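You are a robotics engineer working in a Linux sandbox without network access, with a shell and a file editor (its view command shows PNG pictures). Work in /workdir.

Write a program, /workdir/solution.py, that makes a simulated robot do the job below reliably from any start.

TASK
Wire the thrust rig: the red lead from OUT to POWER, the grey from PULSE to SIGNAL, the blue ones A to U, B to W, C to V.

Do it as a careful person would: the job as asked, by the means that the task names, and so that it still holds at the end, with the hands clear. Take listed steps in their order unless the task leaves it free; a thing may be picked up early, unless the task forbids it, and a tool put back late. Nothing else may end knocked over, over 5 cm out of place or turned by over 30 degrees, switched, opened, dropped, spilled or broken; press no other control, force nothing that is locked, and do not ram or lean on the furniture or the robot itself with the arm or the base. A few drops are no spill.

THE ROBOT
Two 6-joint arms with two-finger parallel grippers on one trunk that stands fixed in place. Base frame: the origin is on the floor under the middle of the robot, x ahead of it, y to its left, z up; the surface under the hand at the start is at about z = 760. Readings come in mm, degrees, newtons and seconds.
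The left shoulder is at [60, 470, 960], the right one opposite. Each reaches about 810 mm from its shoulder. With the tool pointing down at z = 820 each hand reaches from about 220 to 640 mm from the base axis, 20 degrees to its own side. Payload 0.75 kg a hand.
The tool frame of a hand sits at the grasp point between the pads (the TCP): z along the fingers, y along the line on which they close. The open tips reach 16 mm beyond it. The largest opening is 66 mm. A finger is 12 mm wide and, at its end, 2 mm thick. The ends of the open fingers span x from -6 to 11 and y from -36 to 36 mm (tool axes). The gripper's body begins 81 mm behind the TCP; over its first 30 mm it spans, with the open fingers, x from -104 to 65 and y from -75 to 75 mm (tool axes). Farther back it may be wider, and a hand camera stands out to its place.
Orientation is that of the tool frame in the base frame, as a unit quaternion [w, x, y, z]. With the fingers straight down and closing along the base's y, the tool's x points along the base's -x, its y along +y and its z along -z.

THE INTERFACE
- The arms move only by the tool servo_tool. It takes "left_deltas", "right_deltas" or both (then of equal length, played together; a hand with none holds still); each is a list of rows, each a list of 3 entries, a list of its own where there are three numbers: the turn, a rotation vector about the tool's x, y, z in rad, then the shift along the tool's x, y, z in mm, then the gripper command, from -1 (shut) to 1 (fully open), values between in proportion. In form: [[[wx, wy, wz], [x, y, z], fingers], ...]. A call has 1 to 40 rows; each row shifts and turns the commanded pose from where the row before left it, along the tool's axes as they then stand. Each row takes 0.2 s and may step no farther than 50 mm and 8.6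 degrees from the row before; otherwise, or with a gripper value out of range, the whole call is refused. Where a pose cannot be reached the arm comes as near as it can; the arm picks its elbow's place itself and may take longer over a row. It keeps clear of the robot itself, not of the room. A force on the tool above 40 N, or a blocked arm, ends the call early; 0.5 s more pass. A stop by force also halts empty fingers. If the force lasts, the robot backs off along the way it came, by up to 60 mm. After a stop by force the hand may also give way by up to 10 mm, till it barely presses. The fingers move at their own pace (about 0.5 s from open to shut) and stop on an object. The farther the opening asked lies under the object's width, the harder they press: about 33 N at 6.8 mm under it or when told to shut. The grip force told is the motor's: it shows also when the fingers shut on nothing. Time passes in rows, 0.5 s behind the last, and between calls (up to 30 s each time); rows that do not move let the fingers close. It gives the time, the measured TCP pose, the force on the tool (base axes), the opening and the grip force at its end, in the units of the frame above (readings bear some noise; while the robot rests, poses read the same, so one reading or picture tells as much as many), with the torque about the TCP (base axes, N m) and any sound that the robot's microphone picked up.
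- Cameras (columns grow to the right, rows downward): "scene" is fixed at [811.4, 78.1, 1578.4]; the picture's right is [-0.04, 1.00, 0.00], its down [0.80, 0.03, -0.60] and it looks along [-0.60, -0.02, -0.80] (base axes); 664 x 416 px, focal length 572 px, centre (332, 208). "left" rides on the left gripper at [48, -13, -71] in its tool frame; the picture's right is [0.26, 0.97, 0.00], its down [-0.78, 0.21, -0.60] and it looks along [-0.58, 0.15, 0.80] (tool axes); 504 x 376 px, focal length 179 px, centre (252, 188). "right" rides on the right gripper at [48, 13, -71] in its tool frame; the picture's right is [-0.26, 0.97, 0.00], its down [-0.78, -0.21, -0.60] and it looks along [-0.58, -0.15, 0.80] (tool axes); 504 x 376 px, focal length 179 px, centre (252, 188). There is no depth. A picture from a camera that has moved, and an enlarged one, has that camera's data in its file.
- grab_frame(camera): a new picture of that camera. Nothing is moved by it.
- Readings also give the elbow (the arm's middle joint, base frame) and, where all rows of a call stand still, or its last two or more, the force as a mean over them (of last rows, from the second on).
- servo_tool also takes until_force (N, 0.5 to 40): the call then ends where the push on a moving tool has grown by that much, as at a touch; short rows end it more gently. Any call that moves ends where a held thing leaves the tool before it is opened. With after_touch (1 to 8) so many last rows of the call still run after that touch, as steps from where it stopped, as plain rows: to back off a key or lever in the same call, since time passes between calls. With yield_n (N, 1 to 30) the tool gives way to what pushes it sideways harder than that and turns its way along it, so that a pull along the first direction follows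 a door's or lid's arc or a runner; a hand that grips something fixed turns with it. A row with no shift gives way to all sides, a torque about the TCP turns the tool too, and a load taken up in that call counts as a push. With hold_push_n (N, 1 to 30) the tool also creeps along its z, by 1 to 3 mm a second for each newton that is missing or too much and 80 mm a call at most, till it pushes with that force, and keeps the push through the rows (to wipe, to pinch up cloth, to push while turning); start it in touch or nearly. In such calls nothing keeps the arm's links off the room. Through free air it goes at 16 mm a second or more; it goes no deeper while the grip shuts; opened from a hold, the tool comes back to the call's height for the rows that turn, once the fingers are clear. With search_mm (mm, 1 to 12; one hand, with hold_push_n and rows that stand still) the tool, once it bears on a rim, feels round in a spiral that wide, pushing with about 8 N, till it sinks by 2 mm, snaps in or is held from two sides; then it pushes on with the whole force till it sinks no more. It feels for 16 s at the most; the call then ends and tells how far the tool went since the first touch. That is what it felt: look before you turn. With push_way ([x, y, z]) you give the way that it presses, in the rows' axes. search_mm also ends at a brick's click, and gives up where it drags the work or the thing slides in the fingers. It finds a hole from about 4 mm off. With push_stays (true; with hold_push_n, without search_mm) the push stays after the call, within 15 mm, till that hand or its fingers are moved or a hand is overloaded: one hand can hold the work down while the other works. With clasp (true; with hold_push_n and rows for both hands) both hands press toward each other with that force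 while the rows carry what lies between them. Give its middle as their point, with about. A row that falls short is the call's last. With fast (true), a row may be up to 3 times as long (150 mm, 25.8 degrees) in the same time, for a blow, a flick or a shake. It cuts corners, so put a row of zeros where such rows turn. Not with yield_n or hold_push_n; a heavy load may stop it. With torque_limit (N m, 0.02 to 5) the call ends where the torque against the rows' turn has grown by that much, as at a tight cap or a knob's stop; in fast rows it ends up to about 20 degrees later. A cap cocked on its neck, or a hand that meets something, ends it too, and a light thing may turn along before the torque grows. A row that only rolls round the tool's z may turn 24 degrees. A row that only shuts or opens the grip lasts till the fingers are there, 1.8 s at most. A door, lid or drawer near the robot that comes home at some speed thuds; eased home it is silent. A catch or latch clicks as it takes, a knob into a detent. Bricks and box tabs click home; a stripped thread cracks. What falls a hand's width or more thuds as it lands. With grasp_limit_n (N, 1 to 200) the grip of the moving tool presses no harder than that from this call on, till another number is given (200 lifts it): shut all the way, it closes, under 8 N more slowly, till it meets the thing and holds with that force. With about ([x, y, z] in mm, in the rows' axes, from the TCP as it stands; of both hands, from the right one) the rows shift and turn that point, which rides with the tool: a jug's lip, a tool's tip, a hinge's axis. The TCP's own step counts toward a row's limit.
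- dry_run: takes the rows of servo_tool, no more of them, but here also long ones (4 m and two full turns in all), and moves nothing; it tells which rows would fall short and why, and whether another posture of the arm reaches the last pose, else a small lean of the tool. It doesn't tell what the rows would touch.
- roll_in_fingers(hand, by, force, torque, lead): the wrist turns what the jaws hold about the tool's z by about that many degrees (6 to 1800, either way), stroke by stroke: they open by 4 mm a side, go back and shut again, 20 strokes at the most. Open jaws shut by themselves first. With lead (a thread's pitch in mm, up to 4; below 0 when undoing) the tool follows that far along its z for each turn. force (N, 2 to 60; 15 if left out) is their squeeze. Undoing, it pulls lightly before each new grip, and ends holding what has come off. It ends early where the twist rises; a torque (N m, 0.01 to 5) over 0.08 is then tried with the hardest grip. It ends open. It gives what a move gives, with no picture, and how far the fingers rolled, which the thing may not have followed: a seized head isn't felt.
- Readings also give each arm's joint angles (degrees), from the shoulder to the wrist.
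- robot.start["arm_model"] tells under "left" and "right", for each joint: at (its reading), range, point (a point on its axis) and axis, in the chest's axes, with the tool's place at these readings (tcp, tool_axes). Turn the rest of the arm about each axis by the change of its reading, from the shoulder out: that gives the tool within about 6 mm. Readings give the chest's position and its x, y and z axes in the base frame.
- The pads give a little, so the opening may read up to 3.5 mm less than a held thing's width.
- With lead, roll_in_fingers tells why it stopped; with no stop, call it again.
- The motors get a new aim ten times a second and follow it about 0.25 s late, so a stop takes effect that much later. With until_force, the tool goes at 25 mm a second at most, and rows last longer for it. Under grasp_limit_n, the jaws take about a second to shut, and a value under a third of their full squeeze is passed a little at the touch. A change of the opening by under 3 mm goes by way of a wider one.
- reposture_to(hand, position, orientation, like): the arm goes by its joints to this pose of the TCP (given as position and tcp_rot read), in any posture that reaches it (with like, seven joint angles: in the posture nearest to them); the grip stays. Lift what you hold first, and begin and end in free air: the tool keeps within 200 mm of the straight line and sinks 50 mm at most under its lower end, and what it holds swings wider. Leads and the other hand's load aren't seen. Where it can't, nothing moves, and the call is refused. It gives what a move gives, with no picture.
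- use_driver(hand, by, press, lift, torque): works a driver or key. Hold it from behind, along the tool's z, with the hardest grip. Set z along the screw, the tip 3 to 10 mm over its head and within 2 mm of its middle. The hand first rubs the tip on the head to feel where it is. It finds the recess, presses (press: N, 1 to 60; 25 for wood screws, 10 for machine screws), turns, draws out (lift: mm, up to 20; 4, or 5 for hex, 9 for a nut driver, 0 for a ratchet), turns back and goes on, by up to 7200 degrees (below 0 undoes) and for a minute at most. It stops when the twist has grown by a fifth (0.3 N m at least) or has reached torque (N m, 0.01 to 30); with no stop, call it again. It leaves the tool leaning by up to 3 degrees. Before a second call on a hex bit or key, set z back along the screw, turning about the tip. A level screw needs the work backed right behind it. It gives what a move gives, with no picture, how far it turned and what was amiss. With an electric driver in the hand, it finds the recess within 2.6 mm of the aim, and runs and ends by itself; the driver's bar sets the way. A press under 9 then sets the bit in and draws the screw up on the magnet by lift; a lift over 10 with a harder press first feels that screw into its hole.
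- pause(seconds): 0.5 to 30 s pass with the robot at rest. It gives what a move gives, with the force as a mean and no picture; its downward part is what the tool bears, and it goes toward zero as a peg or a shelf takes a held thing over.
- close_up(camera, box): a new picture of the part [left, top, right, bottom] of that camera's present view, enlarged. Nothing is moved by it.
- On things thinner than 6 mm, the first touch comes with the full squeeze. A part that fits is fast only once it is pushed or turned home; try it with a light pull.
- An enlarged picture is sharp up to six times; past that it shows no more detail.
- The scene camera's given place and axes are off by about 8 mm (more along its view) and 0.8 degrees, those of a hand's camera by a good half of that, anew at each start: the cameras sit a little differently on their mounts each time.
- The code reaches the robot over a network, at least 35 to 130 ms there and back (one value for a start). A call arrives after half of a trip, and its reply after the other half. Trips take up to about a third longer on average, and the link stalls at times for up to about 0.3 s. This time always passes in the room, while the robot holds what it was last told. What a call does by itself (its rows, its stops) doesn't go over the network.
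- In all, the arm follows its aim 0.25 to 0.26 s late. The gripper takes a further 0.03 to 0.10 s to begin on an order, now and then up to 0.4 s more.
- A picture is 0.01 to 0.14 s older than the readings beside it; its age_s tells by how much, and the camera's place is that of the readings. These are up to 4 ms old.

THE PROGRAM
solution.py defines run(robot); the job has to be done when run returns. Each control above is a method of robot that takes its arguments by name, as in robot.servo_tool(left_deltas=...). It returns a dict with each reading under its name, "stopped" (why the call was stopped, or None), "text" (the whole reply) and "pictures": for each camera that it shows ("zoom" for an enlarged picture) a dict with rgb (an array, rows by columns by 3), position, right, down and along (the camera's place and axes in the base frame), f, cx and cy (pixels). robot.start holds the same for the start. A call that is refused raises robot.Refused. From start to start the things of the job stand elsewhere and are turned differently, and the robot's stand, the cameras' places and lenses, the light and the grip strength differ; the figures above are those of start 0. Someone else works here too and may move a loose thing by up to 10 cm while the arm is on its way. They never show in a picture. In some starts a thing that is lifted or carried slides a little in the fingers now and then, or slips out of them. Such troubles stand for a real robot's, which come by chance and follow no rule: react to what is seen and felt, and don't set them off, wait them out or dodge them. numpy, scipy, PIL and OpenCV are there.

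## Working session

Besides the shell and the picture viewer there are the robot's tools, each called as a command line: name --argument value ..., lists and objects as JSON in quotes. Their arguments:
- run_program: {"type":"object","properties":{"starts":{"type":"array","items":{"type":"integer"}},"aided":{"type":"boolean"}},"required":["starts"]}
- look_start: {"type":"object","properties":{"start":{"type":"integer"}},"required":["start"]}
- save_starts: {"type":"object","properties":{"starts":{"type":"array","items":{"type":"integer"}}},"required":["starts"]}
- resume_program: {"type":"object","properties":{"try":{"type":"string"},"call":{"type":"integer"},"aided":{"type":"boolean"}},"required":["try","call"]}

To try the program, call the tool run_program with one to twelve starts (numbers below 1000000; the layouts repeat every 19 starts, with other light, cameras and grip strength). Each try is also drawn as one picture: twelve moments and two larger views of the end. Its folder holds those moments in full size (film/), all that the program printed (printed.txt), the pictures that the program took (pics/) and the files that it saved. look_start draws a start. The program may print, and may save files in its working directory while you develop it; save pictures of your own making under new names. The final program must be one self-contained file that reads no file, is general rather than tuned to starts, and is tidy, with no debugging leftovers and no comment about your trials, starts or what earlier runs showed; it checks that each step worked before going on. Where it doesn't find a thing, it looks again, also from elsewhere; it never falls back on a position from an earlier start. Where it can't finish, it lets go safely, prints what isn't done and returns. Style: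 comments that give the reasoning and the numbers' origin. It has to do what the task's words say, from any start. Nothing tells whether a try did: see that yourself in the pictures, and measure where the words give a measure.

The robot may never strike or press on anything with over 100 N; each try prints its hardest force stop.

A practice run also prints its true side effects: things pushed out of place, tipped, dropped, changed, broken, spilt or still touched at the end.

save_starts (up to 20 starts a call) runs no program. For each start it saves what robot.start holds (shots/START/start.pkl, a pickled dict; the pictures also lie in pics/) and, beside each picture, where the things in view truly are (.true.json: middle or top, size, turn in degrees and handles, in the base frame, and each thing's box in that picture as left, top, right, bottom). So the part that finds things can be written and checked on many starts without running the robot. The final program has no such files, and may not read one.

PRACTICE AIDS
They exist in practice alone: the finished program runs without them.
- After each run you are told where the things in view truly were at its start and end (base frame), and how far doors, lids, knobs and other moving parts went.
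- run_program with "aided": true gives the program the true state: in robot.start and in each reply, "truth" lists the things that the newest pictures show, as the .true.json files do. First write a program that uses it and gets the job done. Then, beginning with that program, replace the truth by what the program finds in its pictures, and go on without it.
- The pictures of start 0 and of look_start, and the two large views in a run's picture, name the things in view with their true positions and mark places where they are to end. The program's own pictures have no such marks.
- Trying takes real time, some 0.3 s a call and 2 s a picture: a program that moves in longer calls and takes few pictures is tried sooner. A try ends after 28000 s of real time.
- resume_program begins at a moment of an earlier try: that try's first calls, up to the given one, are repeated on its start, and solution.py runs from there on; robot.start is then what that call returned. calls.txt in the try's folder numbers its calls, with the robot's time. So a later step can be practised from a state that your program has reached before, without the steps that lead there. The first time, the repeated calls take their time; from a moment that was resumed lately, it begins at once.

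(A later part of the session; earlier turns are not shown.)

```bash
cd /workdir && cat src/60_survey.py src/70_plan.py
```

```text
# ---------------------------------------------------------------------------------------------------
# The leads on the table, from several views
# ---------------------------------------------------------------------------------------------------

COLOURS = ("red", "grey", "blue")
CABLE_RADIUS = 1.9
CABLE_LENGTH = 312.0  # from boot to boot, as traced in pictures

# The space in front of and beside the boxes, cut into cells (rig frame).
GRID_CORNER = np.array([-226.0, -420.0, -SOCKET_HEIGHT - 3.5])
GRID_CELL = np.array([2.0, 2.0, 2.5])
GRID_SHAPE = (148, 470, 34)


def pixel_values(image, pixels):
    return ndimage.map_coordinates(image, pixels.T[::-1], order=1, output=np.float32)


def behind_boxes(eye, points):
    """Which points (rig frame) one of the boxes hides from the eye."""
    with np.errstate(divide="ignore", invalid="ignore"):
        crossings = (BOXES + [[-2], [2]] - eye) / (points - eye)[:, None, None]
    enters, leaves = crossings.min(2).max(2), crossings.max(2).min(2)
    return ((enters < leaves) & (enters < 1)).any(1)


def carve(rig, views):
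    """For each colour, how surely each cell holds a lead: all views that see the cell have to agree. That
    removes glare and whatever else only looks like a lead from one side."""
    pictures = []
    for view in views:
        free = ~behind_fingers(view, 2.0)
        pictures.append(np.dstack([likeness(view.rgb, colour) * free for colour in COLOURS] + [free]).astype(np.float32))
    count = np.zeros(GRID_SHAPE, np.float32)
    for view, picture in zip(views, pictures):
        lens = np.array([[view.f, 0, view.centre[0]], [0, view.f, view.centre[1]], [0, 0, 1]]) @ view.axes.T
        any_colour = picture[..., :3].max(2)
        for level in range(GRID_SHAPE[2]):
            corner = rig.world(GRID_CORNER + GRID_CELL * [0, 0, level]) - view.place
            to_picture = lens @ np.column_stack([rig.axes[:, 1] * GRID_CELL[1], rig.axes[:, 0] * GRID_CELL[0], corner])
            count[..., level] += cv2.warpPerspective(any_colour, to_picture, GRID_SHAPE[1::-1],
                                                     flags=cv2.INTER_LINEAR | cv2.WARP_INVERSE_MAP)
    cells = np.argwhere(count > 1.0)
    cells = cells[box_distance(GRID_CORNER + cells * GRID_CELL, BOXES) > 2]
    local = GRID_CORNER + cells * GRID_CELL
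    points = rig.world(local)
    yes, no = np.zeros((3, len(cells))), np.zeros((3, len(cells)))
    for view, picture in zip(views, pictures):
        pixels = view.project(points)
        *likes, seen = (pixel_values(picture[..., k], pixels) for k in range(4))
        weight = ramp(np.linalg.norm(points - view.place, axis=1), 560, 480)
        beside = local[:, 0] > -2
        weight[beside] *= ~behind_boxes(rig.local(view.place), local[beside])
        yes += weight * likes
        no += weight * (seen - np.maximum(likes, 0.8 * np.max(likes, 0)))  # another lead may lie in front
    # Grey cannot be told from the boxes' tops, nor from the floor beyond the table's edge.
    yes[1] *= (box_distance(local * [1, 1, 0], BOXES) > 4) & (local[:, 0] > TABLE_FRONT) & (local[:, 1] > -120)
    volumes = np.zeros((3,) + GRID_SHAPE, np.float32)
    volumes[(slice(None),) + tuple(cells.T)] = ramp(yes / (yes + no + 1e-6), 0.55, 0.9) * ramp(yes, 1.2, 2.0)
    return dict(zip(COLOURS, volumes))


def centre_points(volume):
    """Points about 3 mm apart along the middle of whatever fills the volume (rig frame)."""
    blur = (0.7, 0.7, 1.2)
    smooth = ndimage.gaussian_filter(volume, blur, mode="constant")
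    ridge = (smooth > 0.25) & (smooth >= ndimage.maximum_filter(smooth, (1, 1, 5)))
    cells = np.argwhere(ridge & (smooth > 0.8 * ndimage.maximum_filter(smooth, (3, 3, 5))))
    cells = cells[np.argsort(-smooth[tuple(cells.T)])]
    around = np.array(list(itertools.product((-1, 0, 1), (-1, 0, 1), range(-2, 3))))
    near = np.clip(cells[:, None] + around, 0, np.array(GRID_SHAPE) - 1)
    weights = smooth[tuple(np.moveaxis(near, -1, 0))] ** 2
    points = GRID_CORNER + GRID_CELL * (near * weights[..., None]).sum(1) / weights.sum(1, keepdims=True)
    kept = np.ones(len(points), bool)
    for k, crowd in enumerate(cKDTree(points * [1, 1, 0.5]).query_ball_point(points * [1, 1, 0.5], 2.4)):
        if kept[k]:
            kept[crowd] = False
            kept[k] = True
    return points[kept]


def plug_pattern():
    """Places round a level plug's middle, with weights: for the body and the boot, against what is round."""
    parts = ((1.0, (-10, -6, -2, 2, 6, 10), (-4.5, 0, 4.5)), (0.2, (-15, -17), (-2, 0, 2)),
             (0.3, (-19, -22, -25, -28, -31), (0,)), (-0.25, (-10, -5, 0, 5, 10), (-9.5, 9.5)),
             (-0.15, (-18, -22), (-7, 7)), (-0.25, (16, 19), (-5, -3, 3, 5)), (-0.15, (19, 22, 25, 28, 31), (0,)))
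    return np.array([(x, y, 0, weight / len(xs) / len(ys)) for weight, xs, ys in parts for x in xs for y in ys])


def plug_guesses(volume):
    """Middles (rig frame) and headings of what is as thick as a plug and shaped like one, best first."""
    cells = np.argwhere(ndimage.uniform_filter(volume, (5, 5, 1)) > 0.7)
    cells = cells[(cells[:, 2] >= 4) & (cells[:, 2] % 2 == 0)]  # level 4 is the middle of a lying plug
    pattern, headings = plug_pattern(), np.arange(36) * 10 * DEG
    scores = np.zeros((len(cells), len(headings)))
    for k, heading in enumerate(headings):
        places = cells[:, None] + pattern[:, :3] @ turn(UP * heading).T / GRID_CELL
        scores[:, k] = ndimage.map_coordinates(volume, places.T, order=1).T @ pattern[:, 3] - 0.006 * cells[:, 2]
    middles, best, guesses = GRID_CORNER + cells * GRID_CELL, scores.max(1), []
    while len(guesses) < 12 and len(best) and best.max() > 0.85:
        k = best.argmax()
        guesses.append((middles[k], headings[scores[k].argmax()], best[k]))
        offsets = np.abs((middles - middles[k]) @ turn(UP * guesses[-1][1]))
        best[(offsets[:, 0] < 22) & (offsets[:, 1] < 11) & (offsets[:, 2] < 21)] = 0
    return guesses


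def trace_cables(points, plugs):
    """The smoothest way along the points from each plug's boot to each other's: {(i, j): (cost, path)};
    (i, i) is as much of a plug's cable as can be followed safely. The search runs over links between points,
    so that it can charge for the bend from link to link and go straight on where cables cross."""
    ends = np.array([plug.at(-BODY_LENGTH - np.array([1.0, BOOT_LENGTH])) for plug in plugs]).reshape(-1, 3)
    nodes = np.vstack([ends, points])
    flat = nodes * [1, 1, 0.6]  # heights are less sure than places
    tree = cKDTree(flat)
    links = tree.query_pairs(24.0, output_type="ndarray")
    links = links[((links >= len(ends)) | (links % 2 == 1)).all(1)]
    links = links[np.linalg.norm(flat[links[:, 0]] - flat[links[:, 1]], axis=1) > 5]
    links = np.vstack([np.arange(len(ends)).reshape(-1, 2), links])
    lengths = np.linalg.norm(flat[links[:, 0]] - flat[links[:, 1]], axis=1)
    astray = ramp(tree.query(np.linspace(flat[links[:, 0]], flat[links[:, 1]], 7)[1:-1])[0], 1.8, 3.2).mean(0)
    astray[:len(plugs)] = 0
    costs = lengths * (0.01 + 0.8 * astray) + 0.4 * np.maximum(lengths - 11, 0)
    reverse = len(links)
    links, costs = np.vstack([links, links[:, ::-1]]), np.tile(costs, 2)
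    ways = unit(flat[links[:, 1]] - flat[links[:, 0]])
    leaves, reaches = (sparse.csr_matrix((np.ones(len(links)), (np.arange(len(links)), links[:, k])),
                                         shape=(len(links), len(nodes))) for k in (0, 1))
    before, after = (reaches @ leaves.T).nonzero()
    bends = np.arccos(np.clip((ways[before] * ways[after]).sum(1), -1, 1))
    gentle = bends < 75 * DEG
    graph = sparse.csr_matrix(((costs[after] + 12 * bends ** 2)[gentle], (before[gentle], after[gentle])),
                              shape=(len(links),) * 2)
    totals, previous = csgraph.dijkstra(graph, indices=np.arange(len(plugs)), return_predecessors=True)
    traces = {}
    for i, j in itertools.product(range(len(plugs)), repeat=2):
        farthest = np.argmax(np.linalg.norm(nodes[links[:, 0]] - plugs[i].tail, axis=1) * (totals[i] < 20))
        link = last = farthest if i == j else reverse + j
        path = []
        while previous[i, link] >= 0:
            path.append(nodes[links[link, 0]])
            link = previous[i, link]
        if len(path) > 2:
            traces[i, j] = totals[i, last], np.array(path[::-1])
    return traces


def path_lengths(path):
    return np.r_[0, np.cumsum(np.linalg.norm(np.diff(path, axis=0), axis=1))]


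def pairings(items):
    """All ways to pair the items off; of an odd number, one stays single."""
    if len(items) < 2:
        return [[]]
    ways = [[(items[0], mate)] + rest for mate in items[1:] for rest in pairings([k for k in items[1:] if k != mate])]
    return ways + (pairings(items[1:]) if len(items) % 2 else [])


class Survey:
    """What lies where. plugs: all that were found, each with its socket, its mate and its cable's path as
    far as it has them. points: places along all cables and plugs."""

    def __init__(self, rig, views, filled):
        self.rig, self.views, self.plugs, self.clouds = rig, views, [], {}
        masks = {view: behind_fingers(view, 2.0) for view in views}
        self.hidden = lambda view, points: ((pixel_values(masks[view], view.project(points)) > 0)
                                            | behind_boxes(rig.local(view.place), rig.local(points) - [3, 0, 0]))
        for colour, volume in carve(rig, views).items():
            plugs = self.find_plugs(colour, volume, filled)
            self.clouds[colour] = rig.world(centre_points(volume))
            if plugs:
                self.pair(plugs, self.clouds[colour])
            self.plugs += plugs
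        self.points = np.vstack(list(self.clouds.values()))

    def find_plugs(self, colour, volume, filled):
        rig, plugs = self.rig, []
        for name in filled:
            core = np.array([[x, SOCKETS[name][1] + y, 0] for x in (-6, -10, -14, -18, -22) for y in (-4, 0, 4)])
            if SOCKETS[name][0] == colour and ndimage.map_coordinates(
                    volume, ((core - GRID_CORNER) / GRID_CELL).T, order=1).mean() > 0.5:
                plugs.append(Plug(colour, rig.socket(name), rig.axes, 1.0))
                plugs[-1].socket = name
        loose = []
        for middle, heading, score in plug_guesses(volume):
            guess = lying_plug(colour, rig.world(middle), heading + rig.yaw)
            views = sorted(self.views, key=lambda view: np.linalg.norm(view.place - guess.middle))[:5]
            loose.append(fit_plug(guess, views, [3, 3, 4, 5, 8, 10], (3, 2, 2, 1.5, 1.5), self.hidden))
            if loose[-1].middle[2] < rig.table + BODY_HALF + 2 and np.abs(loose[-1].axes[2, :2]).max() < 9 * DEG:
                # As good as flat on the table, which is surer than what the pictures say of height and tilt.
                flat = lying_plug(colour, np.r_[loose[-1].middle[:2], rig.table + BODY_HALF], loose[-1].heading)
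                flat.support = loose[-1].support
                loose[-1] = flat
            loose[-1].score = score  # DBG
        for plug in sorted(loose, key=lambda plug: -plug.support):
            if plug.support > 0.4 and all(np.linalg.norm(plug.middle - other.middle) > 11 for other in plugs):
                plugs.append(plug)
        self.rejected = getattr(self, "rejected", []) + [p for p in loose if p not in plugs]  # DBG
        return plugs[:sum(socket[0] == colour for socket in SOCKETS.values())]

    def pair(self, plugs, points):
        """Which plugs share a cable: the pairing whose traces are smooth, as long as a cable, and leave no
        cable over."""
        points = points[np.min([plug.distance(points) for plug in plugs], 0) > 2]
        traces = trace_cables(points, plugs)

        def cost(pairing):
            total, gaps = 0.0, np.full(len(points), np.inf)
            for pair in pairing:
                if pair not in traces:
                    total += 200
                    continue
                bends, path = traces[pair]
                total += min(bends + 12 * np.log1p(((path_lengths(path)[-1] - CABLE_LENGTH) / 12) ** 2), 200)
                gaps = np.minimum(gaps, cKDTree(path).query(points)[0])
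            return total + 0.5 * (gaps > 9).sum()

        ranked = sorted(pairings(list(range(len(plugs)))), key=cost)
        self.margin = cost(ranked[1]) - cost(ranked[0]) if len(ranked) > 1 else np.inf
        mates = dict(ranked[0] + [pair[::-1] for pair in ranked[0]])
        for k, plug in enumerate(plugs):
            plug.mate = plugs[mates[k]] if k in mates else None
            plug.cable = traces.get((k, mates.get(k)), traces.get((k, k), (0, plug.tail[None])))[1]
            plug.bends = traces.get((k, mates.get(k)), [0])[0]  # DBG
# ---------------------------------------------------------------------------------------------------
# Choosing grasps
# ---------------------------------------------------------------------------------------------------

HOVER = 52.0  # over a grasp: clears the plugs that are in (42 mm), yet what slips falls only a little


class Grasp:
    """A way to hold a plug or a cable. frame: x along the thing, z the side that the hand comes from."""

    def __init__(self, pad, frame, pitch, opening, cost):
        self.pad, self.frame, self.pitch, self.opening, self.cost = pad, frame, pitch, opening, cost

    def pose(self, above=0.0):
        tool = self.frame @ hand_axes(0, self.pitch)
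        return self.pad + above * self.frame[:, 2] - tool @ PAD, tool

    def joints(self, arm):
        """The arm's angles at the grasp, or None if it cannot get both there and above it."""
        q = arm.solve(*self.pose())
        high = None if q is None else arm.solve(*self.pose(HOVER))
        fine = high is not None and np.abs(high - q).max() < 40 * DEG
        return q if fine and min(q[2], high[2]) > 38 * DEG and abs(q[5]) < 166 * DEG else None

    def moved(self, origin, to, yaw):
        """The same hold on the thing, once its point origin has gone elsewhere and it has turned."""
        spin = turn(UP * yaw)
        return Grasp(to + spin @ (self.pad - origin), spin @ self.frame, self.pitch, self.opening, self.cost)


def along_frame(direction, roll):
    heading, climb = np.arctan2(direction[1], direction[0]), np.arcsin(unit(direction)[2])
    return turn(UP * heading) @ turn([0, -climb, 0]) @ turn([roll, 0, 0])


def turning(plug):
    """Positive if this plug belongs in the left one of its lead's sockets, so that the cable ends up in a
    plain U; the other way round it would have to cross itself."""
    mate = plug.mate
    if np.linalg.norm(plug.cable[-1] - mate.tail) > 1:
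        return cross(mate.middle - plug.middle, plug.axes[:, 0] + mate.axes[:, 0])[2]
    steps = np.diff(np.vstack([plug.middle, plug.cable, mate.middle]), axis=0)
    return wrap(np.diff(np.arctan2(steps[:, 1], steps[:, 0]))).sum() + plug.heading - mate.heading


class Planner:
    """Weighs grasps against what a survey shows. Costs are in rough units: 1 is a small blemish, 5 is about
    as bad as having to move the thing first."""

    def __init__(self, room, survey, failed):
        self.room, self.rig, self.survey, self.failed = room, room.rig, survey, failed
        self.known = {}

    def clutter(self, plug):
        """Points of everything loose but this plug itself."""
        points = self.survey.points
        apart = np.min([other.distance(points) for other in self.survey.plugs], 0) > 2
        shell = np.array(list(itertools.product(np.linspace(-23, -2, 5), (-4.5, 4.5), (-4.5, 4.5))))
        others = [np.vstack([shell @ other.axes.T + other.place, np.linspace(other.tail, other.tip, 13)])
                  for other in self.survey.plugs if other is not plug]
        points = np.vstack([points[apart]] + others)
        lying = points[:, 2] < self.rig.table + 4.5
        points[lying, 2] = self.rig.table + CABLE_RADIUS
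        return points

    def weigh(self, grasps, clutter, floor):
        """Drop the grasps that would hit something hard, and add to the others what they would touch."""
        kept = []
        for grasp in grasps:
            tcp, tool = grasp.pose()
            if (hand_points(grasp.opening) @ tool[2]).min() + tcp[2] < self.rig.table + floor:
                continue
            clearance = self.room.clearance(tcp, tool, grasp.opening)
            if clearance < 2:
                continue
            local = (clutter - tcp) @ tool
            x, y, z = local.T
            front, back, thick = finger_section(z)
            # How deep a point lies in the fingers' outline, seen along the line on which they close.
            depth = ramp(np.minimum(np.minimum(x - front, back - x), PAD[2] - z - 0.5), -3.5, 0)
            beside = np.abs(y) - grasp.opening / 2
            pinched = depth * ramp(beside, 3, 1) * (z > -60)
            pressed = depth * ramp(beside - thick, 3.5, 1) * (z > -72)
            brushed = box_distance(local, HAND_BLOCKS) < 4
            grasp.cost += (1.5 * ramp(clearance, 8, 2) + 0.8 * pinched.sum() + 0.6 * pressed.sum() + 0.1 * brushed.sum()
                           + sum(2.5 * (np.linalg.norm(grasp.pad - pad) < 4) + (np.linalg.norm(grasp.pad - pad) < 15)
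                                 for pad in self.failed))
            kept.append(grasp)
        return sorted(kept, key=lambda grasp: grasp.cost)

    def on_plug(self, plug, backwards=False):
        """Grasps across a plug's body. The fingers lean towards the pin, which keeps them off the box when
        the plug goes in; shallow grasps pass over cables that lie beside it."""
        if (plug, backwards) not in self.known:
            direction = plug.axes[:, 0] * (-1 if backwards else 1)
            face = along_frame(direction, 0).T @ plug.axes[:, 2]
            lies = wrap(4 * np.arctan2(-face[1], face[2])) / 4
            grasps = []
            for pitch, roll, behind, opening, depth in itertools.product(
                    (22, 15, 31), (0, 12, -12, 24, -24), (13, 18, 9), (26, 20), (2.0, -0.7, -2.5)):
                frame = along_frame(direction, lies + roll * DEG)
                cost = (0.05 * abs(pitch - 22) + 0.003 * roll ** 2 + 0.15 * abs(behind - 13) + 0.08 * (26 - opening)
                        + 0.11 * (2 - depth) ** 2 + 0.5 * backwards)
                grasps.append(Grasp(plug.at(-behind) - depth * frame[:, 2], frame, pitch * DEG, opening, cost))
            self.known[plug, backwards] = self.weigh(grasps, self.clutter(plug), 1.0)
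        return self.known[plug, backwards]

    def seat(self, arm, name, pitch):
        """How an arm gets a plug into a socket: (roll, angles), or None. The pins are round, so the hand may
        roll about them towards its own shoulder, which it needs for the middle of the row."""
        if (arm, name, pitch) not in self.known:
            self.known[arm, name, pitch] = None
            for roll in -arm.sign * np.arange(0, 36, 7) * DEG:
                grasp = Grasp(self.rig.world([-10, SOCKETS[name][1], 0]), along_frame(self.rig.axes[:, 0], roll), pitch, 20, 0)
                q = arm.solve(*grasp.pose())
                if q is not None and q[2] > 48 * DEG and self.room.clearance(*grasp.pose(), 20) > 0:
                    self.known[arm, name, pitch] = roll, q
                    break
        return self.known[arm, name, pitch]

    def direct(self, plug, name):
        """The best way to take a plug and put it in without a change of grip: (cost, arm, grasp, roll)."""
        best = np.inf, None, None, None
        for arm in self.rig.arms:
            for grasp in self.on_plug(plug)[:80]:
                seat = self.seat(arm, name, grasp.pitch)
                if seat is None:
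                    continue
                cost = grasp.cost + 3 * abs(seat[0])
                q = grasp.joints(arm) if cost < best[0] else None
                # The long way round would wind the cable up.
                if q is not None and abs(seat[1][5] - q[5]) < 200 * DEG:
                    best = cost, arm, grasp, seat[0]
        return best

    def in_the_way(self, middles, name):
        """From 0 to 1, how badly plugs lying here would be covered by a socket's plug and its cable."""
        local = self.rig.local(middles)
        return ramp(np.abs(local[..., 1] - SOCKETS[name][1]), 42, 30) * ramp(local[..., 0], -115, -85)

    def spots(self, plug, avoid, target):
        """Where a plug might be laid, best first: (cost, middle, heading). Free table, not in front of the
        sockets to avoid, near the socket that it is meant for, and within its cable's reach."""
        rig, clutter = self.rig, self.clutter(plug)
        own = cKDTree(plug.cable[path_lengths(plug.cable) < 110]).query(clutter)[0] < 7
        tree = cKDTree(np.vstack([clutter[~own, :2], [[0, 0]]]))
        x, y, heading = (grid.ravel() for grid in np.meshgrid(
            np.arange(-160, -60, 10), np.arange(-340, 400, 10), np.arange(-90, 91, 30) * DEG))
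        middles = rig.world(np.column_stack([x, y, np.full(len(x), BODY_HALF - SOCKET_HEIGHT)]))
        ways = np.column_stack([np.cos(heading), np.sin(heading)])
        gaps = np.min([tree.query(middles[:, :2] + along * ways)[0] for along in (-18, -6, 6, 18)], 0)
        moves = np.linalg.norm(middles - plug.middle, axis=1)
        costs = (4 * ramp(gaps, 24, 6) + moves / 70 + 5 * ramp(moves, 30, 15) + 0.5 * np.abs(heading)
                 + 0.6 * np.abs(wrap(heading - plug.heading)) + 3 * ramp(middles[:, 0], 300, 270)
                 + ramp(x, -135, -160) + np.abs(y - SOCKETS[target][1]) / 90)
        for name in avoid:
            costs += 6 * self.in_the_way(middles, name) + 2 * ramp(np.abs(y - SOCKETS[name][1]), 30, 15)
        if plug.mate is not None:
            costs += 20 * ramp(np.linalg.norm(middles - plug.mate.tail, axis=1), 190, 260)
        return [(costs[k], middles[k], heading[k]) for k in np.argsort(costs)[:60]]

    def shift(self, plug, avoid, target):
        """The best way to lay a plug where it can be taken for its socket: (cost, arm, grasp, same grasp there)."""
        best = np.inf, None, None, None
        takes = []
        for arm, backwards in itertools.product(self.rig.arms, (False, True)):
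            found = ((arm, grasp, grasp.joints(arm)) for grasp in self.on_plug(plug, backwards)[:50])
            takes += itertools.islice((take for take in found if take[2] is not None), 2)
        for spot_cost, middle, heading in self.spots(plug, avoid, target) if takes else ():
            later = Grasp(middle, turn(UP * heading), 22 * DEG, 26, 0)
            if not any(self.seat(arm, target, later.pitch) and later.joints(arm) is not None for arm in self.rig.arms):
                spot_cost += 4
            for arm, grasp, q in takes:
                cost = grasp.cost + 0.4 * spot_cost
                if cost < best[0]:
                    there = grasp.moved(plug.middle, middle + UP, wrap(heading - plug.heading))
                    there.frame = along_frame(there.frame[:, 0] * [1, 1, 0], 0)
                    q_there = there.joints(arm)
                    if (q_there is not None and abs(q_there[5] - q[5]) < 200 * DEG
                            and self.room.clearance(*there.pose(), there.opening) > 6):
                        best = cost, arm, grasp, there
        return best

    def drag(self, plug, avoid, target):
        """The best way to pull a plug that cannot be grasped into the open by its cable; as shift."""
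        best = np.inf, None, None, None
        lengths, clutter = path_lengths(plug.cable), self.clutter(plug)

        def cable(along):
            return np.column_stack([np.interp(along, lengths, plug.cable[:, k]) for k in range(3)])

        spots = self.spots(plug, avoid, target)[:30]
        for along in np.arange(10, min(lengths[-1] - 8, 200), 12):
            near, place, far = cable(along + np.array([-9, 0, 9]))
            others = clutter[cKDTree(cable(along + np.arange(-30, 31, 2)) * [1, 1, 0.5]).query(clutter * [1, 1, 0.5])[0] > 3]
            pad = np.r_[place[:2], max(place[2] - 7, self.rig.table + 0.3)]
            grasps = [Grasp(pad, along_frame(way * (near - far) * [1, 1, 0], roll * DEG), 0.0, opening,
                            1.5 + along / 50 + 0.1 * abs(roll) + 0.1 * (20 - opening))
                      for way in (1, -1) for roll in (0, 10, -10) for opening in (20, 13)]
            for arm, grasp in itertools.product(self.rig.arms, self.weigh(grasps, others, -1.5)[:4]):
                q = grasp.joints(arm) if grasp.cost < best[0] else None
                for spot_cost, middle, _ in spots if q is not None else ():
                    # The plug trails the hand, so the hand has to go past the spot by the cable between.
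                    end = middle + unit(middle - plug.middle) * 0.8 * np.linalg.norm(place - plug.middle)
                    local = np.clip(self.rig.local(end), [TABLE_FRONT + 8, -380, -99], [-60, 450, 99])
                    end, wanted = self.rig.world(np.r_[local[:2], 4 - SOCKET_HEIGHT]), end
                    cost = grasp.cost + 0.4 * spot_cost + np.linalg.norm(end - wanted) / 30
                    taut = (plug.mate is not None and plug.mate.socket
                            and np.linalg.norm(end - plug.mate.tail) > CABLE_LENGTH - along - 40)
                    there = grasp.moved(grasp.pad, end, 0.0)
                    if cost < best[0] and not taut and self.clear_between(arm, grasp, there):
                        best = cost, arm, grasp, there
        return best

    def clear_between(self, arm, grasp, there):
        """Whether the shut hand can slide straight from one place to the other."""
        q, q_there = grasp.joints(arm), there.joints(arm)
        return q_there is not None and abs(q_there[5] - q[5]) < np.pi and all(
            self.room.clearance(tcp, grasp.pose()[1], 4) > 4 for tcp in np.linspace(grasp.pose()[0], there.pose()[0], 9)[1:])
```

```bash
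cd /workdir && cat src/80_job.py; cat build.py viz.py nv.py sv.py lg.sh mont.py
```

```text
# ---------------------------------------------------------------------------------------------------
# The job
# ---------------------------------------------------------------------------------------------------

LEADS = (("OUT", "POWER"), ("PULSE", "SIGNAL"), ("A", "U"), ("B", "W"), ("C", "V"))  # left socket first
HELD_WIDTH = (10.3, 13.3)  # the 13 mm body reads 11.8 between the soft pads; with a cable beside it, more


class Job:
    def __init__(self, robot):
        self.body = Body(robot)
        self.arms = self.body.arms
        self.rig = Rig(self.arms)
        self.room = Room(self.rig)
        self.failed = []  # where the fingers have closed in vain

    # ----- getting about

    def travel(self, goals, rest=2):
        """Empty hands to their goals, raising the shoulder on the way by as much as the room needs."""
        paths, share = {}, np.linspace(0, 1, 9)[:, None]
        for arm, goal in goals.items():
            for raised in (0, 3, 6, 10, 15, 22):
                path = arm.q + share * (goal - arm.q) - np.sqrt(4 * share * (1 - share)) * np.eye(6)[1] * raised * DEG
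                poses = [arm.pose(q) for q in path]
                gaps = np.array([self.room.clearance(*pose, max(arm.width, arm.opening)) for pose in poses])
                heights = np.array([pose[0][2] for pose in poses]) - self.rig.table
                if (gaps[1:-1].min() >= min(25, gaps[0], gaps[-1])
                        and heights[1:-1].min() >= min(heights[0] + 15, heights[-1] + 15, 100)):
                    break
            paths[arm] = path[1:] if raised else goal
        self.body.move(paths, rest=rest)

    def go_alone(self, arm, goal):
        """One hand to its goal, the other out of the way beside its own shoulder."""
        other = self.body.other(arm)
        self.travel({arm: goal, other: self.parked(other)})

    def parked(self, arm):
        return arm.solve([270, arm.sign * 420, 980], hand_axes(0, 10 * DEG))

    def reach(self, arm, tcp, tool):
        q = arm.solve(tcp, tool)
        if q is None:
            raise Trouble("the %s arm does not reach %s" % (arm.side, np.round(tcp)))
        return q

    def slide(self, arm, poses, step, free=True):
        """Through poses that lie close together, so that the wrist has no call to turn over."""
        path = [self.reach(arm, *pose) for pose in poses]
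        if np.abs(np.diff([arm.q] + path, axis=0)).max() > 220 * DEG:
            raise Trouble("the %s wrist is at its limit" % arm.side)
        self.body.move({arm: path}, step, free=free)

    # ----- calibration

    def gaze(self, arm, target, azimuth, elevation, distance, roll):
        """Angles at which the camera sees the target just clear of the fingertips (degrees given)."""
        direction = turn(UP * azimuth * DEG) @ [np.cos(elevation * DEG), 0, -np.sin(elevation * DEG)]
        tool = turn(direction * roll * DEG) @ hand_axes(azimuth * DEG, (73 - elevation) * DEG)
        return arm.solve(target - direction * distance - tool @ arm.eye()[0], tool)

    def find_rig(self):
        blind = list(self.arms)
        for x, y, z, yaw, pitch in ((300, 170, 930, 10, 45), (270, 130, 950, 0, 55), (340, 210, 940, 25, 42),
                                    (250, 220, 920, 20, 55), (330, 130, 960, 0, 38)):
            self.body.move({arm: self.reach(arm, [x, arm.sign * y, z], hand_axes(-arm.sign * yaw * DEG, pitch * DEG))
                            for arm in blind}, rest=2)
            for arm in list(blind):
                view = self.body.look(arm)
                pixels = spot_rings(view)
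                log(0, "first", arm.side, len(pixels))  # DBG
                if pixels:
                    self.rig.sightings.append((view, pixels, 1.0))
                    blind.remove(arm)
            if not blind:
                return self.rig.fit(8)
        raise Trouble("the row of sockets is not to be seen")

    def calibrate(self, arm):
        """The readings are degrees off, so each arm is calibrated on the rings: from far and from many
        sides, then in the postures of plugging in. Last the camera finds its own fingertips."""
        rig, body = self.rig, self.body
        for k, (along, azimuth, elevation, distance, roll) in enumerate((
                (130, 0, 38, 240, 0), (190, 35, 38, 220, 0), (200, -5, 38, 180, 25), (150, -50, 40, 200, -10),
                (0, -40, 35, 230, 10), (20, -15, 50, 190, -20))):
            target = rig.world([0, arm.sign * along, 0])
            q = self.gaze(arm, target, arm.sign * azimuth, elevation, distance, arm.sign * roll)
            if q is not None:
                self.go_alone(arm, q)
                tcp, tool = arm.pose()
                rings = np.array([rig.socket(name) for name in SOCKETS])
                rays = unit(np.vstack([rings, target]) - tcp - tool @ arm.eye()[0])
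                facing = (rays[:-1] @ rig.axes[:, 0] > 0.4) & (rays[:-1] @ rays[-1] > 0.8)
                rig.sight(body.look(arm, np.vstack([rings[facing], target]), 16), 16 if k < 4 else 8)
        for name in ("A", "POWER", "PULSE", "OUT") if arm.sign > 0 else ("B", "C", "U", "W"):
            tools = [hand_axes(0, 25 * DEG, -arm.sign * roll * DEG) for roll in (0, 10, 20, 30)]
            postures = [arm.solve(rig.socket(name) + rig.axes @ [-40, 0, 25] - tool @ PAD, tool) for tool in tools]
            for q in [q for q in postures if q is not None][:1]:
                self.go_alone(arm, q)
                rig.sight(body.look(arm, rig.socket(name), 25), 6, [name])
        self.go_alone(arm, self.reach(arm, rig.world([-130, arm.sign * 350, 90]), hand_axes(-arm.sign * 20 * DEG, 0)))
        for opening in (66, 40):
            body.grip(arm, opening)
            tcp, tool = arm.pose()
            view = body.look(arm, [tcp + tool @ [6, side * opening / 2, 14] for side in (-1, 1)], 10)
            corners = finger_corners(view)
            if corners:
                rig.sightings.append((view, corners, 0.7))
                rig.fit()
        log(0, "calibrated", rig.state, arm.errors[18:21], np.array(rig.misses) * 200)  # DBG

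    # ----- looking over the table

    def vantage(self, arm, ahead, aside, slant):
        """Angles that put the camera high over the table, its picture's long side along the row."""
        down = np.array([np.cos(slant), 0, np.sin(slant)])
        along = np.array([np.sin(slant), 0, -np.cos(slant)])
        tool = np.column_stack([[0, 1, 0], down, along]) @ arm.eye()[1].T
        for nearer in np.arange(0, 200, 15):
            place = [self.rig.state[0] + ahead - 0.7 * nearer, arm.sign * (aside + 0.5 * nearer), self.rig.table + 285]
            q = arm.solve(place - tool @ arm.eye()[0], tool)
            if q is not None:
                return q
        raise Trouble("the %s camera cannot be put over the table" % arm.side)

    def survey(self, offset=0.0):
        """Both hands look down from four places each, far apart so that heights come out too. offset moves
        all of them, for a second opinion."""
        views = []
        for arm in self.arms:
            arm.opening = 6.0  # nearly shut, the fingers hide least
        for ahead, aside, slant, wide in ((-40, 350, 16, False), (-270, 330, 53, False),
                                          (-280, 125, 53, True), (-50, 170, 17, True)):
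            self.travel({arm: self.vantage(arm, ahead - offset / 2, aside + offset, slant * DEG) for arm in self.arms})
            views += [self.body.look_ahead(arm, wide) for arm in self.arms]
        keep("survey", views=views, filled=sorted(self.room.filled))  # DBG
        keep("end", rig=self.rig.state, errors={a.side: a.errors for a in self.arms})  # DBG
        survey = Survey(self.rig, views, self.room.filled)
        log(0, "SURVEY m%.0f" % survey.margin, " ".join("%s%s(%d,%d,%.1f|%d s%.2f L%d/%d)" % (p.colour[0], p.socket or "", *(self.rig.local(p.middle) + [0, 0, 35]), p.heading / DEG, p.support, path_lengths(p.cable)[-1], p.bends) for p in survey.plugs))  # DBG
        return survey

    # ----- taking and laying down

    def descend(self, arm, grasp, plug=None):
        """Open fingers round a thing. A plug is looked at twice on the way, which shows whether it is still
        there and, from the two heights, exactly where."""
        arm.opening = grasp.opening
        self.go_alone(arm, self.reach(arm, *grasp.pose(HOVER)))
        views, seen, there = [], plug, grasp
        for above in (16.0, 0.0):
            if plug is not None:
                views.append(self.body.look(arm, seen.at(-15), 28))
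                masks = {view: behind_fingers(view, 1.5) for view in views}
                seen = fit_plug(plug, views, [3, 3, 1, 3, 3, 8], (4, 3, 2, 1.5, 1, 1),
                                lambda view, points: pixel_values(masks[view], view.project(points)) > 0)
                keep("hover", v=views[-1], g=plug, f=seen)  # DBG
                log(1, "hover", seen.middle - plug.middle, seen.middle[2] - self.rig.table, seen.axes[2, :2] / DEG, seen.support)  # DBG
                if seen.support < 0.4:
                    self.failed.append(grasp.pad)
                    raise Trouble("the %s plug is not where it was" % plug.colour)
                there = grasp.moved(plug.middle, np.r_[seen.middle[:2], plug.middle[2]], wrap(seen.heading - plug.heading))
            self.slide(arm, [there.pose(above)], 12 if above else 5, free=bool(above))
        log(1, "down", (arm.pose()[0] - there.pose()[0]) @ there.frame)  # DBG
        return there, seen

    def let_go(self, arm, opening, up):
        """Open just enough, and leave the way the fingers came."""
        self.body.grip(arm, opening)
        tcp, tool = arm.pose()
        self.slide(arm, [(tcp + up * height, tool) for height in (20, 45)], 12)

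    def take(self, arm, grasp, plug):
        """Grasp a plug; returns its pose in the tool frame."""
        grasp, seen = self.descend(arm, grasp, plug)
        self.body.grip(arm, 0)
        log(0, "width", arm.width)  # DBG
        if not HELD_WIDTH[0] < arm.width < HELD_WIDTH[1]:
            width = arm.width
            keep("held", v=self.body.look(arm, seen.middle, 30), g=seen, f=None)  # DBG
            self.failed.append(grasp.pad)
            self.let_go(arm, max(grasp.opening, width + 6), grasp.frame[:, 2])
            raise Trouble("the fingers closed to %.1f mm, which is not a plug held squarely" % width)
        # Closing centres the plug between the pads and squares it to them; its other three freedoms stay.
        tcp, tool = arm.pose()
        pin = unit(tool.T @ seen.axes[:, 0] * [1, 0, 1])
        middle = tool.T @ (seen.middle - tcp) * [1, 0, 1]
        held = Plug(plug.colour, middle + pin * BODY_LENGTH / 2, np.column_stack([pin, [0, 1, 0], np.cross(pin, [0, 1, 0])]))
        self.see_held(arm, held)  # DBG
        return held

    def carry(self, arm, up, tcp, tool):
        """Lift a plug, bring it away from the boxes, and over to a pose at the same height."""
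        start, axes = arm.pose()
        high = start + up * max(10, self.rig.table + 60 - (start + axes @ PAD)[2])
        away = high - self.rig.axes[:, 0] * max(0, 55 + self.rig.local(high + axes @ PAD)[0])
        self.slide(arm, [(start + up * 10, axes), (high, axes), (away, axes), (tcp, tool)], 16)

    def shift(self, plug, arm, grasp, there):
        self.take(arm, grasp, plug)
        self.carry(arm, grasp.frame[:, 2], *there.pose(HOVER))
        self.slide(arm, [there.pose(14)], 14)
        self.slide(arm, [there.pose()], 6, free=False)
        self.let_go(arm, 22, UP)

    def drag(self, arm, grasp, there):
        self.descend(arm, grasp)
        self.body.grip(arm, 0)
        width = arm.width
        log(0, "cable width", width)  # DBG
        self.failed.append(grasp.pad)
        if 1 < width < 5:
            self.slide(arm, [(tcp, grasp.pose()[1]) for tcp in np.linspace(grasp.pose(8)[0], there.pose(4)[0], 5)], 12)
        self.let_go(arm, 14, grasp.frame[:, 2])
        if not 1 < width < 5:
            raise Trouble("the fingers closed to %.1f mm, which is not one cable" % width)

    # ----- plugging in

    def see_held(self, arm, held, along=0.7):
        """Where the plug now sits in the fingers; it may have slid. along: how far it may be off along its pin."""
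        tcp, tool = arm.pose()
        guess = held.carried(tcp, tool)
        view = self.body.look(arm, guess.at(-12), 20)
        mask = behind_fingers(view, 1.5, [np.sign(arm.eye()[0][1])])

        def fit(spread, reaches):
            return fit_plug(guess, [view], spread, reaches, lambda _, points: pixel_values(mask, view.project(points)) > 0)

        seen = fit([along, 0.7, 0.7, 0.5, 2, 0.7], (2, 1.5, 1, 1))
        slid = fit([4 * along, 0.7, 2, 0.5, 10, 0.7], (6, 5, 4, 3, 2, 1.5, 1, 1))
        keep("held", v=view, g=guess, f=seen, s=slid)  # DBG
        log(1, "held", *[x for p in (seen, slid) for x in ((p.tip - guess.tip) @ guess.axes, turn_vector(guess.axes.T @ p.axes) / DEG, p.support)], arm.width)  # DBG
        if slid.support > seen.support + 0.08:
            seen = slid
        if arm.width < HELD_WIDTH[0]:
            raise Trouble("the plug has slipped from the fingers")
        return seen.carried(-tool.T @ tcp, tool.T)

    def plug_in(self, plug, name, arm, grasp, roll):
        rig, body = self.rig, self.body
        axes, hole, pin = along_frame(rig.axes[:, 0], roll), rig.socket(name), PIN_LENGTH[plug.colour]
        held = self.take(arm, grasp, plug)

        def lined_up(tip):
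            tool = axes @ held.axes.T
            return hole + rig.axes @ tip - tool @ held.tip, tool

        def tip_now():
            return (held.carried(*arm.pose()).tip - hole) @ rig.axes

        def advance(tip, step, force=0.0, free=False):
            # Only the first three joints move: they keep their direction, so their friction stays put.
            q = arm.q.copy()
            lever = held.at(pin - max(0, tip[0]))
            for _ in range(4):
                tcp, tool = arm.pose(q)
                jac = arm.jacobian(arm.true_joints(q), tcp + tool @ lever)[:3]
                q[:3] += np.linalg.solve(jac[:, :3], hole + rig.axes @ np.r_[min(0, tip[0]), tip[1:]] - tcp - tool @ lever)
            body.move({arm: q + jac.T @ rig.axes[:, 0] * force / STIFFNESS}, step, free=free)
            log(1, "advance", np.array(tip), force, "->", tip_now(), turn_vector(axes.T @ held.carried(*arm.pose()).axes) / DEG, arm.force, body.heard)  # DBG

        self.carry(arm, grasp.frame[:, 2], *lined_up([-30, 0, 25]))
        misses = []
        for attempt in range(7):
            self.slide(arm, [lined_up([-24, 0, 3])], 12)
            held = self.see_held(arm, held)
            self.slide(arm, [lined_up([-15, 0, 0])], 5)
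            aim = next_aim(misses)
            advance(np.r_[-8, aim], 3, free=True)
            advance(np.r_[-3, aim], 2, free=True)
            keep("near", v=body.look(arm, hole, 14), g=held.carried(*arm.pose()), name=name)  # DBG
            advance(np.r_[4, aim], 1.5)
            if tip_now()[0] > 2.2:
                body.heard = body.heard.replace("snap", "")
                for force in (0, 8, 14, 20):
                    advance(np.r_[pin if force else pin - 3, aim], 3, force)
                    if "snap" in body.heard:
                        self.see_held(arm, held)  # DBG
                        self.room.filled.add(name)
                        log(0, "SEATED", name, attempt, force)  # DBG
                        return self.let_go(arm, 21, axes[:, 2])
                    if tip_now()[0] < 4:
                        break
            keep("near", v=body.look(arm, hole, 14), g=held.carried(*arm.pose()), name=name + " miss")  # DBG
            misses.append(tip_now()[1:])
            advance(np.r_[-8, tip_now()[1:]], 4)
        raise Trouble("the plug does not go into %s" % name)

    # ----- deciding

    def step(self, survey, lead, later, patience):
        """One thing towards this lead: an end plugged in, or a plug moved to where it can be grasped."""
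        planner = Planner(self.room, survey, self.failed)
        loose = [plug for plug in survey.plugs if not plug.socket]
        seated = [plug for plug in survey.plugs if plug.socket in lead]
        if seated:
            options = [(plug.mate, name, 0) for plug in seated for name in lead
                       if name != plug.socket and plug.mate in loose]
        else:
            options = [(plug, name, 2.0 * ((turning(plug) > 0) != (name == lead[0])) + 1.0 * (name != lead[0]))
                       for plug in loose for name in lead if plug.colour == SOCKETS[name][0] and plug.mate in loose]
        if not options:
            raise Trouble("no plug for %s is to be seen" % " or ".join(lead))
        weighed = []
        for plug, name, cost in options:
            way = planner.direct(plug, name)
            covered = [other for other in loose if other is not plug and planner.in_the_way(other.middle, name) > 0.5]
            far = np.linalg.norm(plug.middle - self.rig.socket(lead[0])) / 60
            weighed.append((cost + min(way[0], 6) + 4 * len(covered) + far, plug, name, way, covered))
        _, plug, name, way, covered = min(weighed, key=lambda option: option[0])
        avoid = self.room.filled | set(lead)
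        for other in covered if patience > 2 else ():
            target = next(end for end in lead if end != name) if other is plug.mate else later[other.colour]
            cost, *shift = planner.shift(other, avoid - {target}, target)
            if cost < 7:
                log(0, "CLEAR", other.colour, self.rig.local(other.middle), cost, shift[0].side, self.rig.local(shift[2].pad))  # DBG
                return self.shift(other, *shift)
        if way[0] > 4:
            shift, drag = (plan(plug, avoid - {name}, name) for plan in (planner.shift, planner.drag))
            log(0, "HARD", name, self.rig.local(plug.middle), way[0], shift[0], drag[0], *[self.rig.local(g.pad) for w in (shift, drag) for g in w[2:] if g])  # DBG
            if min(shift[0], drag[0]) + (0 if patience > 2 else 5) < way[0]:
                return self.shift(plug, *shift[1:]) if shift[0] < drag[0] else self.drag(*drag[1:])
        if way[1] is None:
            raise Trouble("the plug for %s cannot be got at" % name)
        log(0, "PLUG", name, self.rig.local(plug.middle), "cost", way[0], way[1].side, "pitch", way[2].pitch / DEG, "open", way[2].opening, "pad", (way[2].pad - plug.place) @ way[2].frame, "lean", way[2].frame[2, 1] / DEG, "roll", way[3] / DEG)  # DBG
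        self.plug_in(plug, name, *way[1:])

    def free_hands(self):
        """After trouble: lay down what is still held, and lift the hands."""
        for arm in self.arms:
            tcp, tool = arm.pose()
            height = (tcp + tool @ PAD)[2] - self.rig.table
            if arm.opening == 0:
                if arm.width > 1 and height > 12:
                    back = tcp - self.rig.axes[:, 0] * max(0, 90 + self.rig.local(tcp)[0])
                    self.slide(arm, [(back, tool), (back - UP * (height - 9), tool)], 10, free=False)
                self.let_go(arm, 22, UP)

    def wire(self):
        self.find_rig()
        for arm in self.arms:
            self.calibrate(arm)
        for k, lead in enumerate(LEADS):
            later = {SOCKETS[left][0]: left for left, _ in LEADS[:k + 1] + LEADS[:k:-1]}
            offset = 0
            for patience in range(10, 0, -1):
                if self.room.filled >= set(lead):
                    break
                try:
                    self.step(self.survey(offset), lead, later, patience)
                    offset = 0
                except Trouble as trouble:
                    log(0, "TROUBLE", trouble)  # DBG
                    offset = (offset + 25) % 75
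                    self.free_hands()
        self.survey()


def next_aim(misses):
    """Where across the face the hole most likely is, given where the pin has already stubbed. The held plug
    is seen better sideways than in height, and a pin finds its hole from about a millimetre off."""
    places = np.stack(np.meshgrid(*[np.arange(-4, 4.1, 0.2)] * 2), -1)
    chance = (1 + ((places / [0.9, 1.3]) ** 2).sum(2) / 4) ** -3
    for miss in misses:
        chance *= 1 - 0.85 * np.exp(-((places - miss) ** 2).sum(2) / 2)
    return places.reshape(-1, 2)[ndimage.gaussian_filter(chance, 2).argmax()]


def run(robot):
    job = Job(robot)
    job.wire()
    print(sorted(job.room.filled))
"""build.py dbg|final|<exp file>: concatenates src/ into solution.py (and lib.py for offline use)."""
import sys,glob,re
mode=sys.argv[1]
parts=[open(f).read().rstrip()+'\n' for f in sorted(glob.glob('src/*.py')) if 'dbg' not in f]
code='\n\n'.join(parts);dbg=open('src/05_dbg.py').read()
open('lib.py','w').write(dbg+code+'''
def revive(o,arms):
    if isinstance(o,dict):
        if 'VIEW' in o:
            v=View.__new__(View);v.__dict__.update(o);v.arm=arms[o['side']];v.rgb=cv2.imdecode(o['jpg'],1);return v
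        if 'PLUG' in o:
            v=Plug.__new__(Plug);v.__dict__.update({k:revive(x,arms) for k,x in o.items()});return v
        return {k:revive(x,arms) for k,x in o.items()}
    if isinstance(o,list):return [revive(x,arms) for x in o]
    return o
def load(run):
    K=pickle.load(open(run+'/keep.pkl','rb'));st=K.pop('start');arms={s:Arm(st,s) for s in('left','right')}
    return revive(K,arms),arms
''')
if mode=='final':
    code=''.join(l for l in code.splitlines(True) if not l.rstrip().endswith('# DBG'))
else:
    if mode!='dbg':code+='\n\n'+open(mode).read()
    code=dbg+code+'''
_run=run
def run(robot):
    KEEP['start']={k:v for k,v in robot.start.items()};t=time.time();c=time.process_time()
    try:_run(Spy(robot))
    except Exception:
        import traceback;log(0,traceback.format_exc());print(traceback.format_exc()[-900:])
    finally:log(0,'real',time.time()-t,'cpu',time.process_time()-c);flush()
'''
open('solution.py','w').write(code)
from lib import *
from mont import mont
import glob
def last(s): return sorted(glob.glob(f'runs/*_start{s}'))[-1]
def draw(v,*plugs,text=None):
    im=v.rgb[...,::-1].copy()
    for p,c in zip(plugs,itertools.cycle([(0,255,0),(0,255,255),(255,0,255)])):
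        if p is None:continue
        for u in v.project(p.outline(v)[0]):
            if v.inside(u):cv2.circle(im,tuple((u*8).round().astype(int)),8,c,-1,cv2.LINE_AA,3)
        if v.inside(v.project(p.tip)):cv2.circle(im,tuple(v.project(p.tip).round().astype(int)),3,c,1)
    if text:cv2.putText(im,str(text),(4,20),0,.7,(0,255,0),2)
    return im
def scene(run):
    K,arms=load(run);e=K['end'][-1]
    for k in arms:arms[k].errors=e['errors'][k]
    rig=Rig((arms['left'],arms['right']));rig.state=e['rig'];return K,arms,rig
def plan(S,text=''):
    rig=S.rig;x,y=np.meshgrid(np.arange(70,-226,-1.),np.arange(480,-400,-1.),indexing='ij');G=rig.world(np.stack([x,y,x*0-31],-1))
    best=np.zeros(x.shape);im=np.zeros(x.shape+(3,))
    for v in S.views:
        px=v.project(G);w=v.inside(px)*(-unit(G-v.place)[...,2])*(pixel_values(behind_fingers(v,2),px.reshape(-1,2)).reshape(x.shape)==0);m=w>best;im[m]=v.sample(G)[m];best=np.maximum(best,w)
    im=np.ascontiguousarray(im[...,::-1].astype(np.uint8))
    P=lambda p:tuple(int(round(k)) for k in(480-rig.local(p)[1],70-rig.local(p)[0]))
    for c,pts in S.clouds.items():
        for p in pts:cv2.circle(im,P(p),1 if p[2]-rig.table>14 else 0,{'red':(255,255,255),'grey':(0,0,0),'blue':(0,255,255)}[c],-1)
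    for p in S.plugs:
        cv2.arrowedLine(im,P(p.tail),P(p.tip),(0,160,0) if p.socket else (0,255,0),1,cv2.LINE_AA,tipLength=.2)
        if p.mate:cv2.line(im,P(p.middle),P(p.mate.middle),(255,0,255) if p.cable is not None else (0,0,0),1)
    cv2.putText(im,str(text),(4,20),0,.6,(0,255,0),2);return im
"""nv.py tag[,tag] run from to [run from to ...]: kept close views"""
import sys
from viz import *
A=sys.argv[2:];ims=[]
for run,a,b in zip(A[::3],A[1::3],A[2::3]):
    K,arms,rig=scene('runs/'+run)
    for h in sorted([h for t in sys.argv[1].split(',') for h in K.get(t,[]) if int(a)<=h['call']<=int(b)],key=lambda h:h['call']):
        v=h['v'];im=draw(v,h.get('g'),h.get('f'),h.get('s'))
        if 'name' in h:cv2.drawMarker(im,tuple(v.project(rig.socket(h['name'].split()[0])).round().astype(int)),(0,0,255),0,9)
        im=np.ascontiguousarray(im[::-1,::-1]);cv2.putText(im,'%s %d %s'%(run[9:],h['call'],h.get('name','')),(4,24),0,.8,(0,255,0),2);ims.append(im)
mont(ims[:12],'v/m.png',min(len(ims),4 if len(ims)>6 else 3),.7 if len(ims)>6 else .85)
"""sv.py run call... : plan pictures of the surveys that precede these calls;  raw as first arg: the raw views"""
import sys
from viz import *
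A=sys.argv[1:];raw=A[0]=='raw';A=A[raw:];ims=[]
for a in A:
    if 'start' in a:K,arms,rig=scene('runs/'+a);run=a;continue
    s=[s for s in K['survey'] if s['call']<=int(a)][-1]
    for v in s['views']:v.locate()
    if raw:
        V=[v.rgb[::-1,::-1,::-1] for v in s['views']]
        ims+=[np.hstack(V[0:2]),np.hstack(V[2:4]),V[4],V[6]];continue
    S=Survey(rig,s['views'],s['filled']);ims.append(plan(S,run+' %d'%s['call']))
    print(a,'m%.0f'%S.margin,' '.join('%s%s(%d,%d)%.2f/L%d/%d'%(p.colour[0],p.socket or '',*rig.local(p.middle)[:2],p.support,path_lengths(p.cable)[-1],p.bends) for p in S.plugs),'REJ',*['%s(%d,%d,%d)%.2f'%(p.colour[0],*rig.local(p.middle)+[0,0,35],p.support) for p in S.rejected])
cv2.imwrite('v/m.png',np.vstack(ims))
#!/bin/bash
# lg.sh run-dir : short event log
grep "^0" $1/log.txt | grep -v -E "SURVEY|calibrated|first" | sed -E 's/^0 \[([0-9]+) [0-9]+s\]/\1/; s/([0-9]\.[0-9])[0-9]/\1/g; s/  +/ /g; s/\[ /[/g' | cut -c1-${2:-125} | tr '\n' '|' | sed -E 's/\|[0-9]+ (width|SEATED|TROUBLE|cable width)/ > \1/g' | tr '|' '\n'
import sys,numpy as np,cv2
def mont(files,out,cols=3,scale=1):
    ims=[]
    for f in files:
        im=cv2.imread(f) if isinstance(f,str) else f
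        if im.shape[:2]!=(376,504): im=cv2.resize(im,(504,376),interpolation=cv2.INTER_AREA)
        if scale!=1: im=cv2.resize(im,None,fx=scale,fy=scale,interpolation=cv2.INTER_AREA if scale<1 else cv2.INTER_CUBIC)
        if isinstance(f,str): cv2.putText(im,f.split('/')[-1][:-4],(3,12),0,0.45,(0,255,0),1)
        ims.append(im)
    while len(ims)%cols: ims.append(ims[0]*0)
    cv2.imwrite(out,np.vstack([np.hstack(ims[i:i+cols]) for i in range(0,len(ims),cols)]))
if __name__=='__main__':
    mont(sys.argv[3:],'v/m.png',int(sys.argv[1]),float(sys.argv[2]))
```

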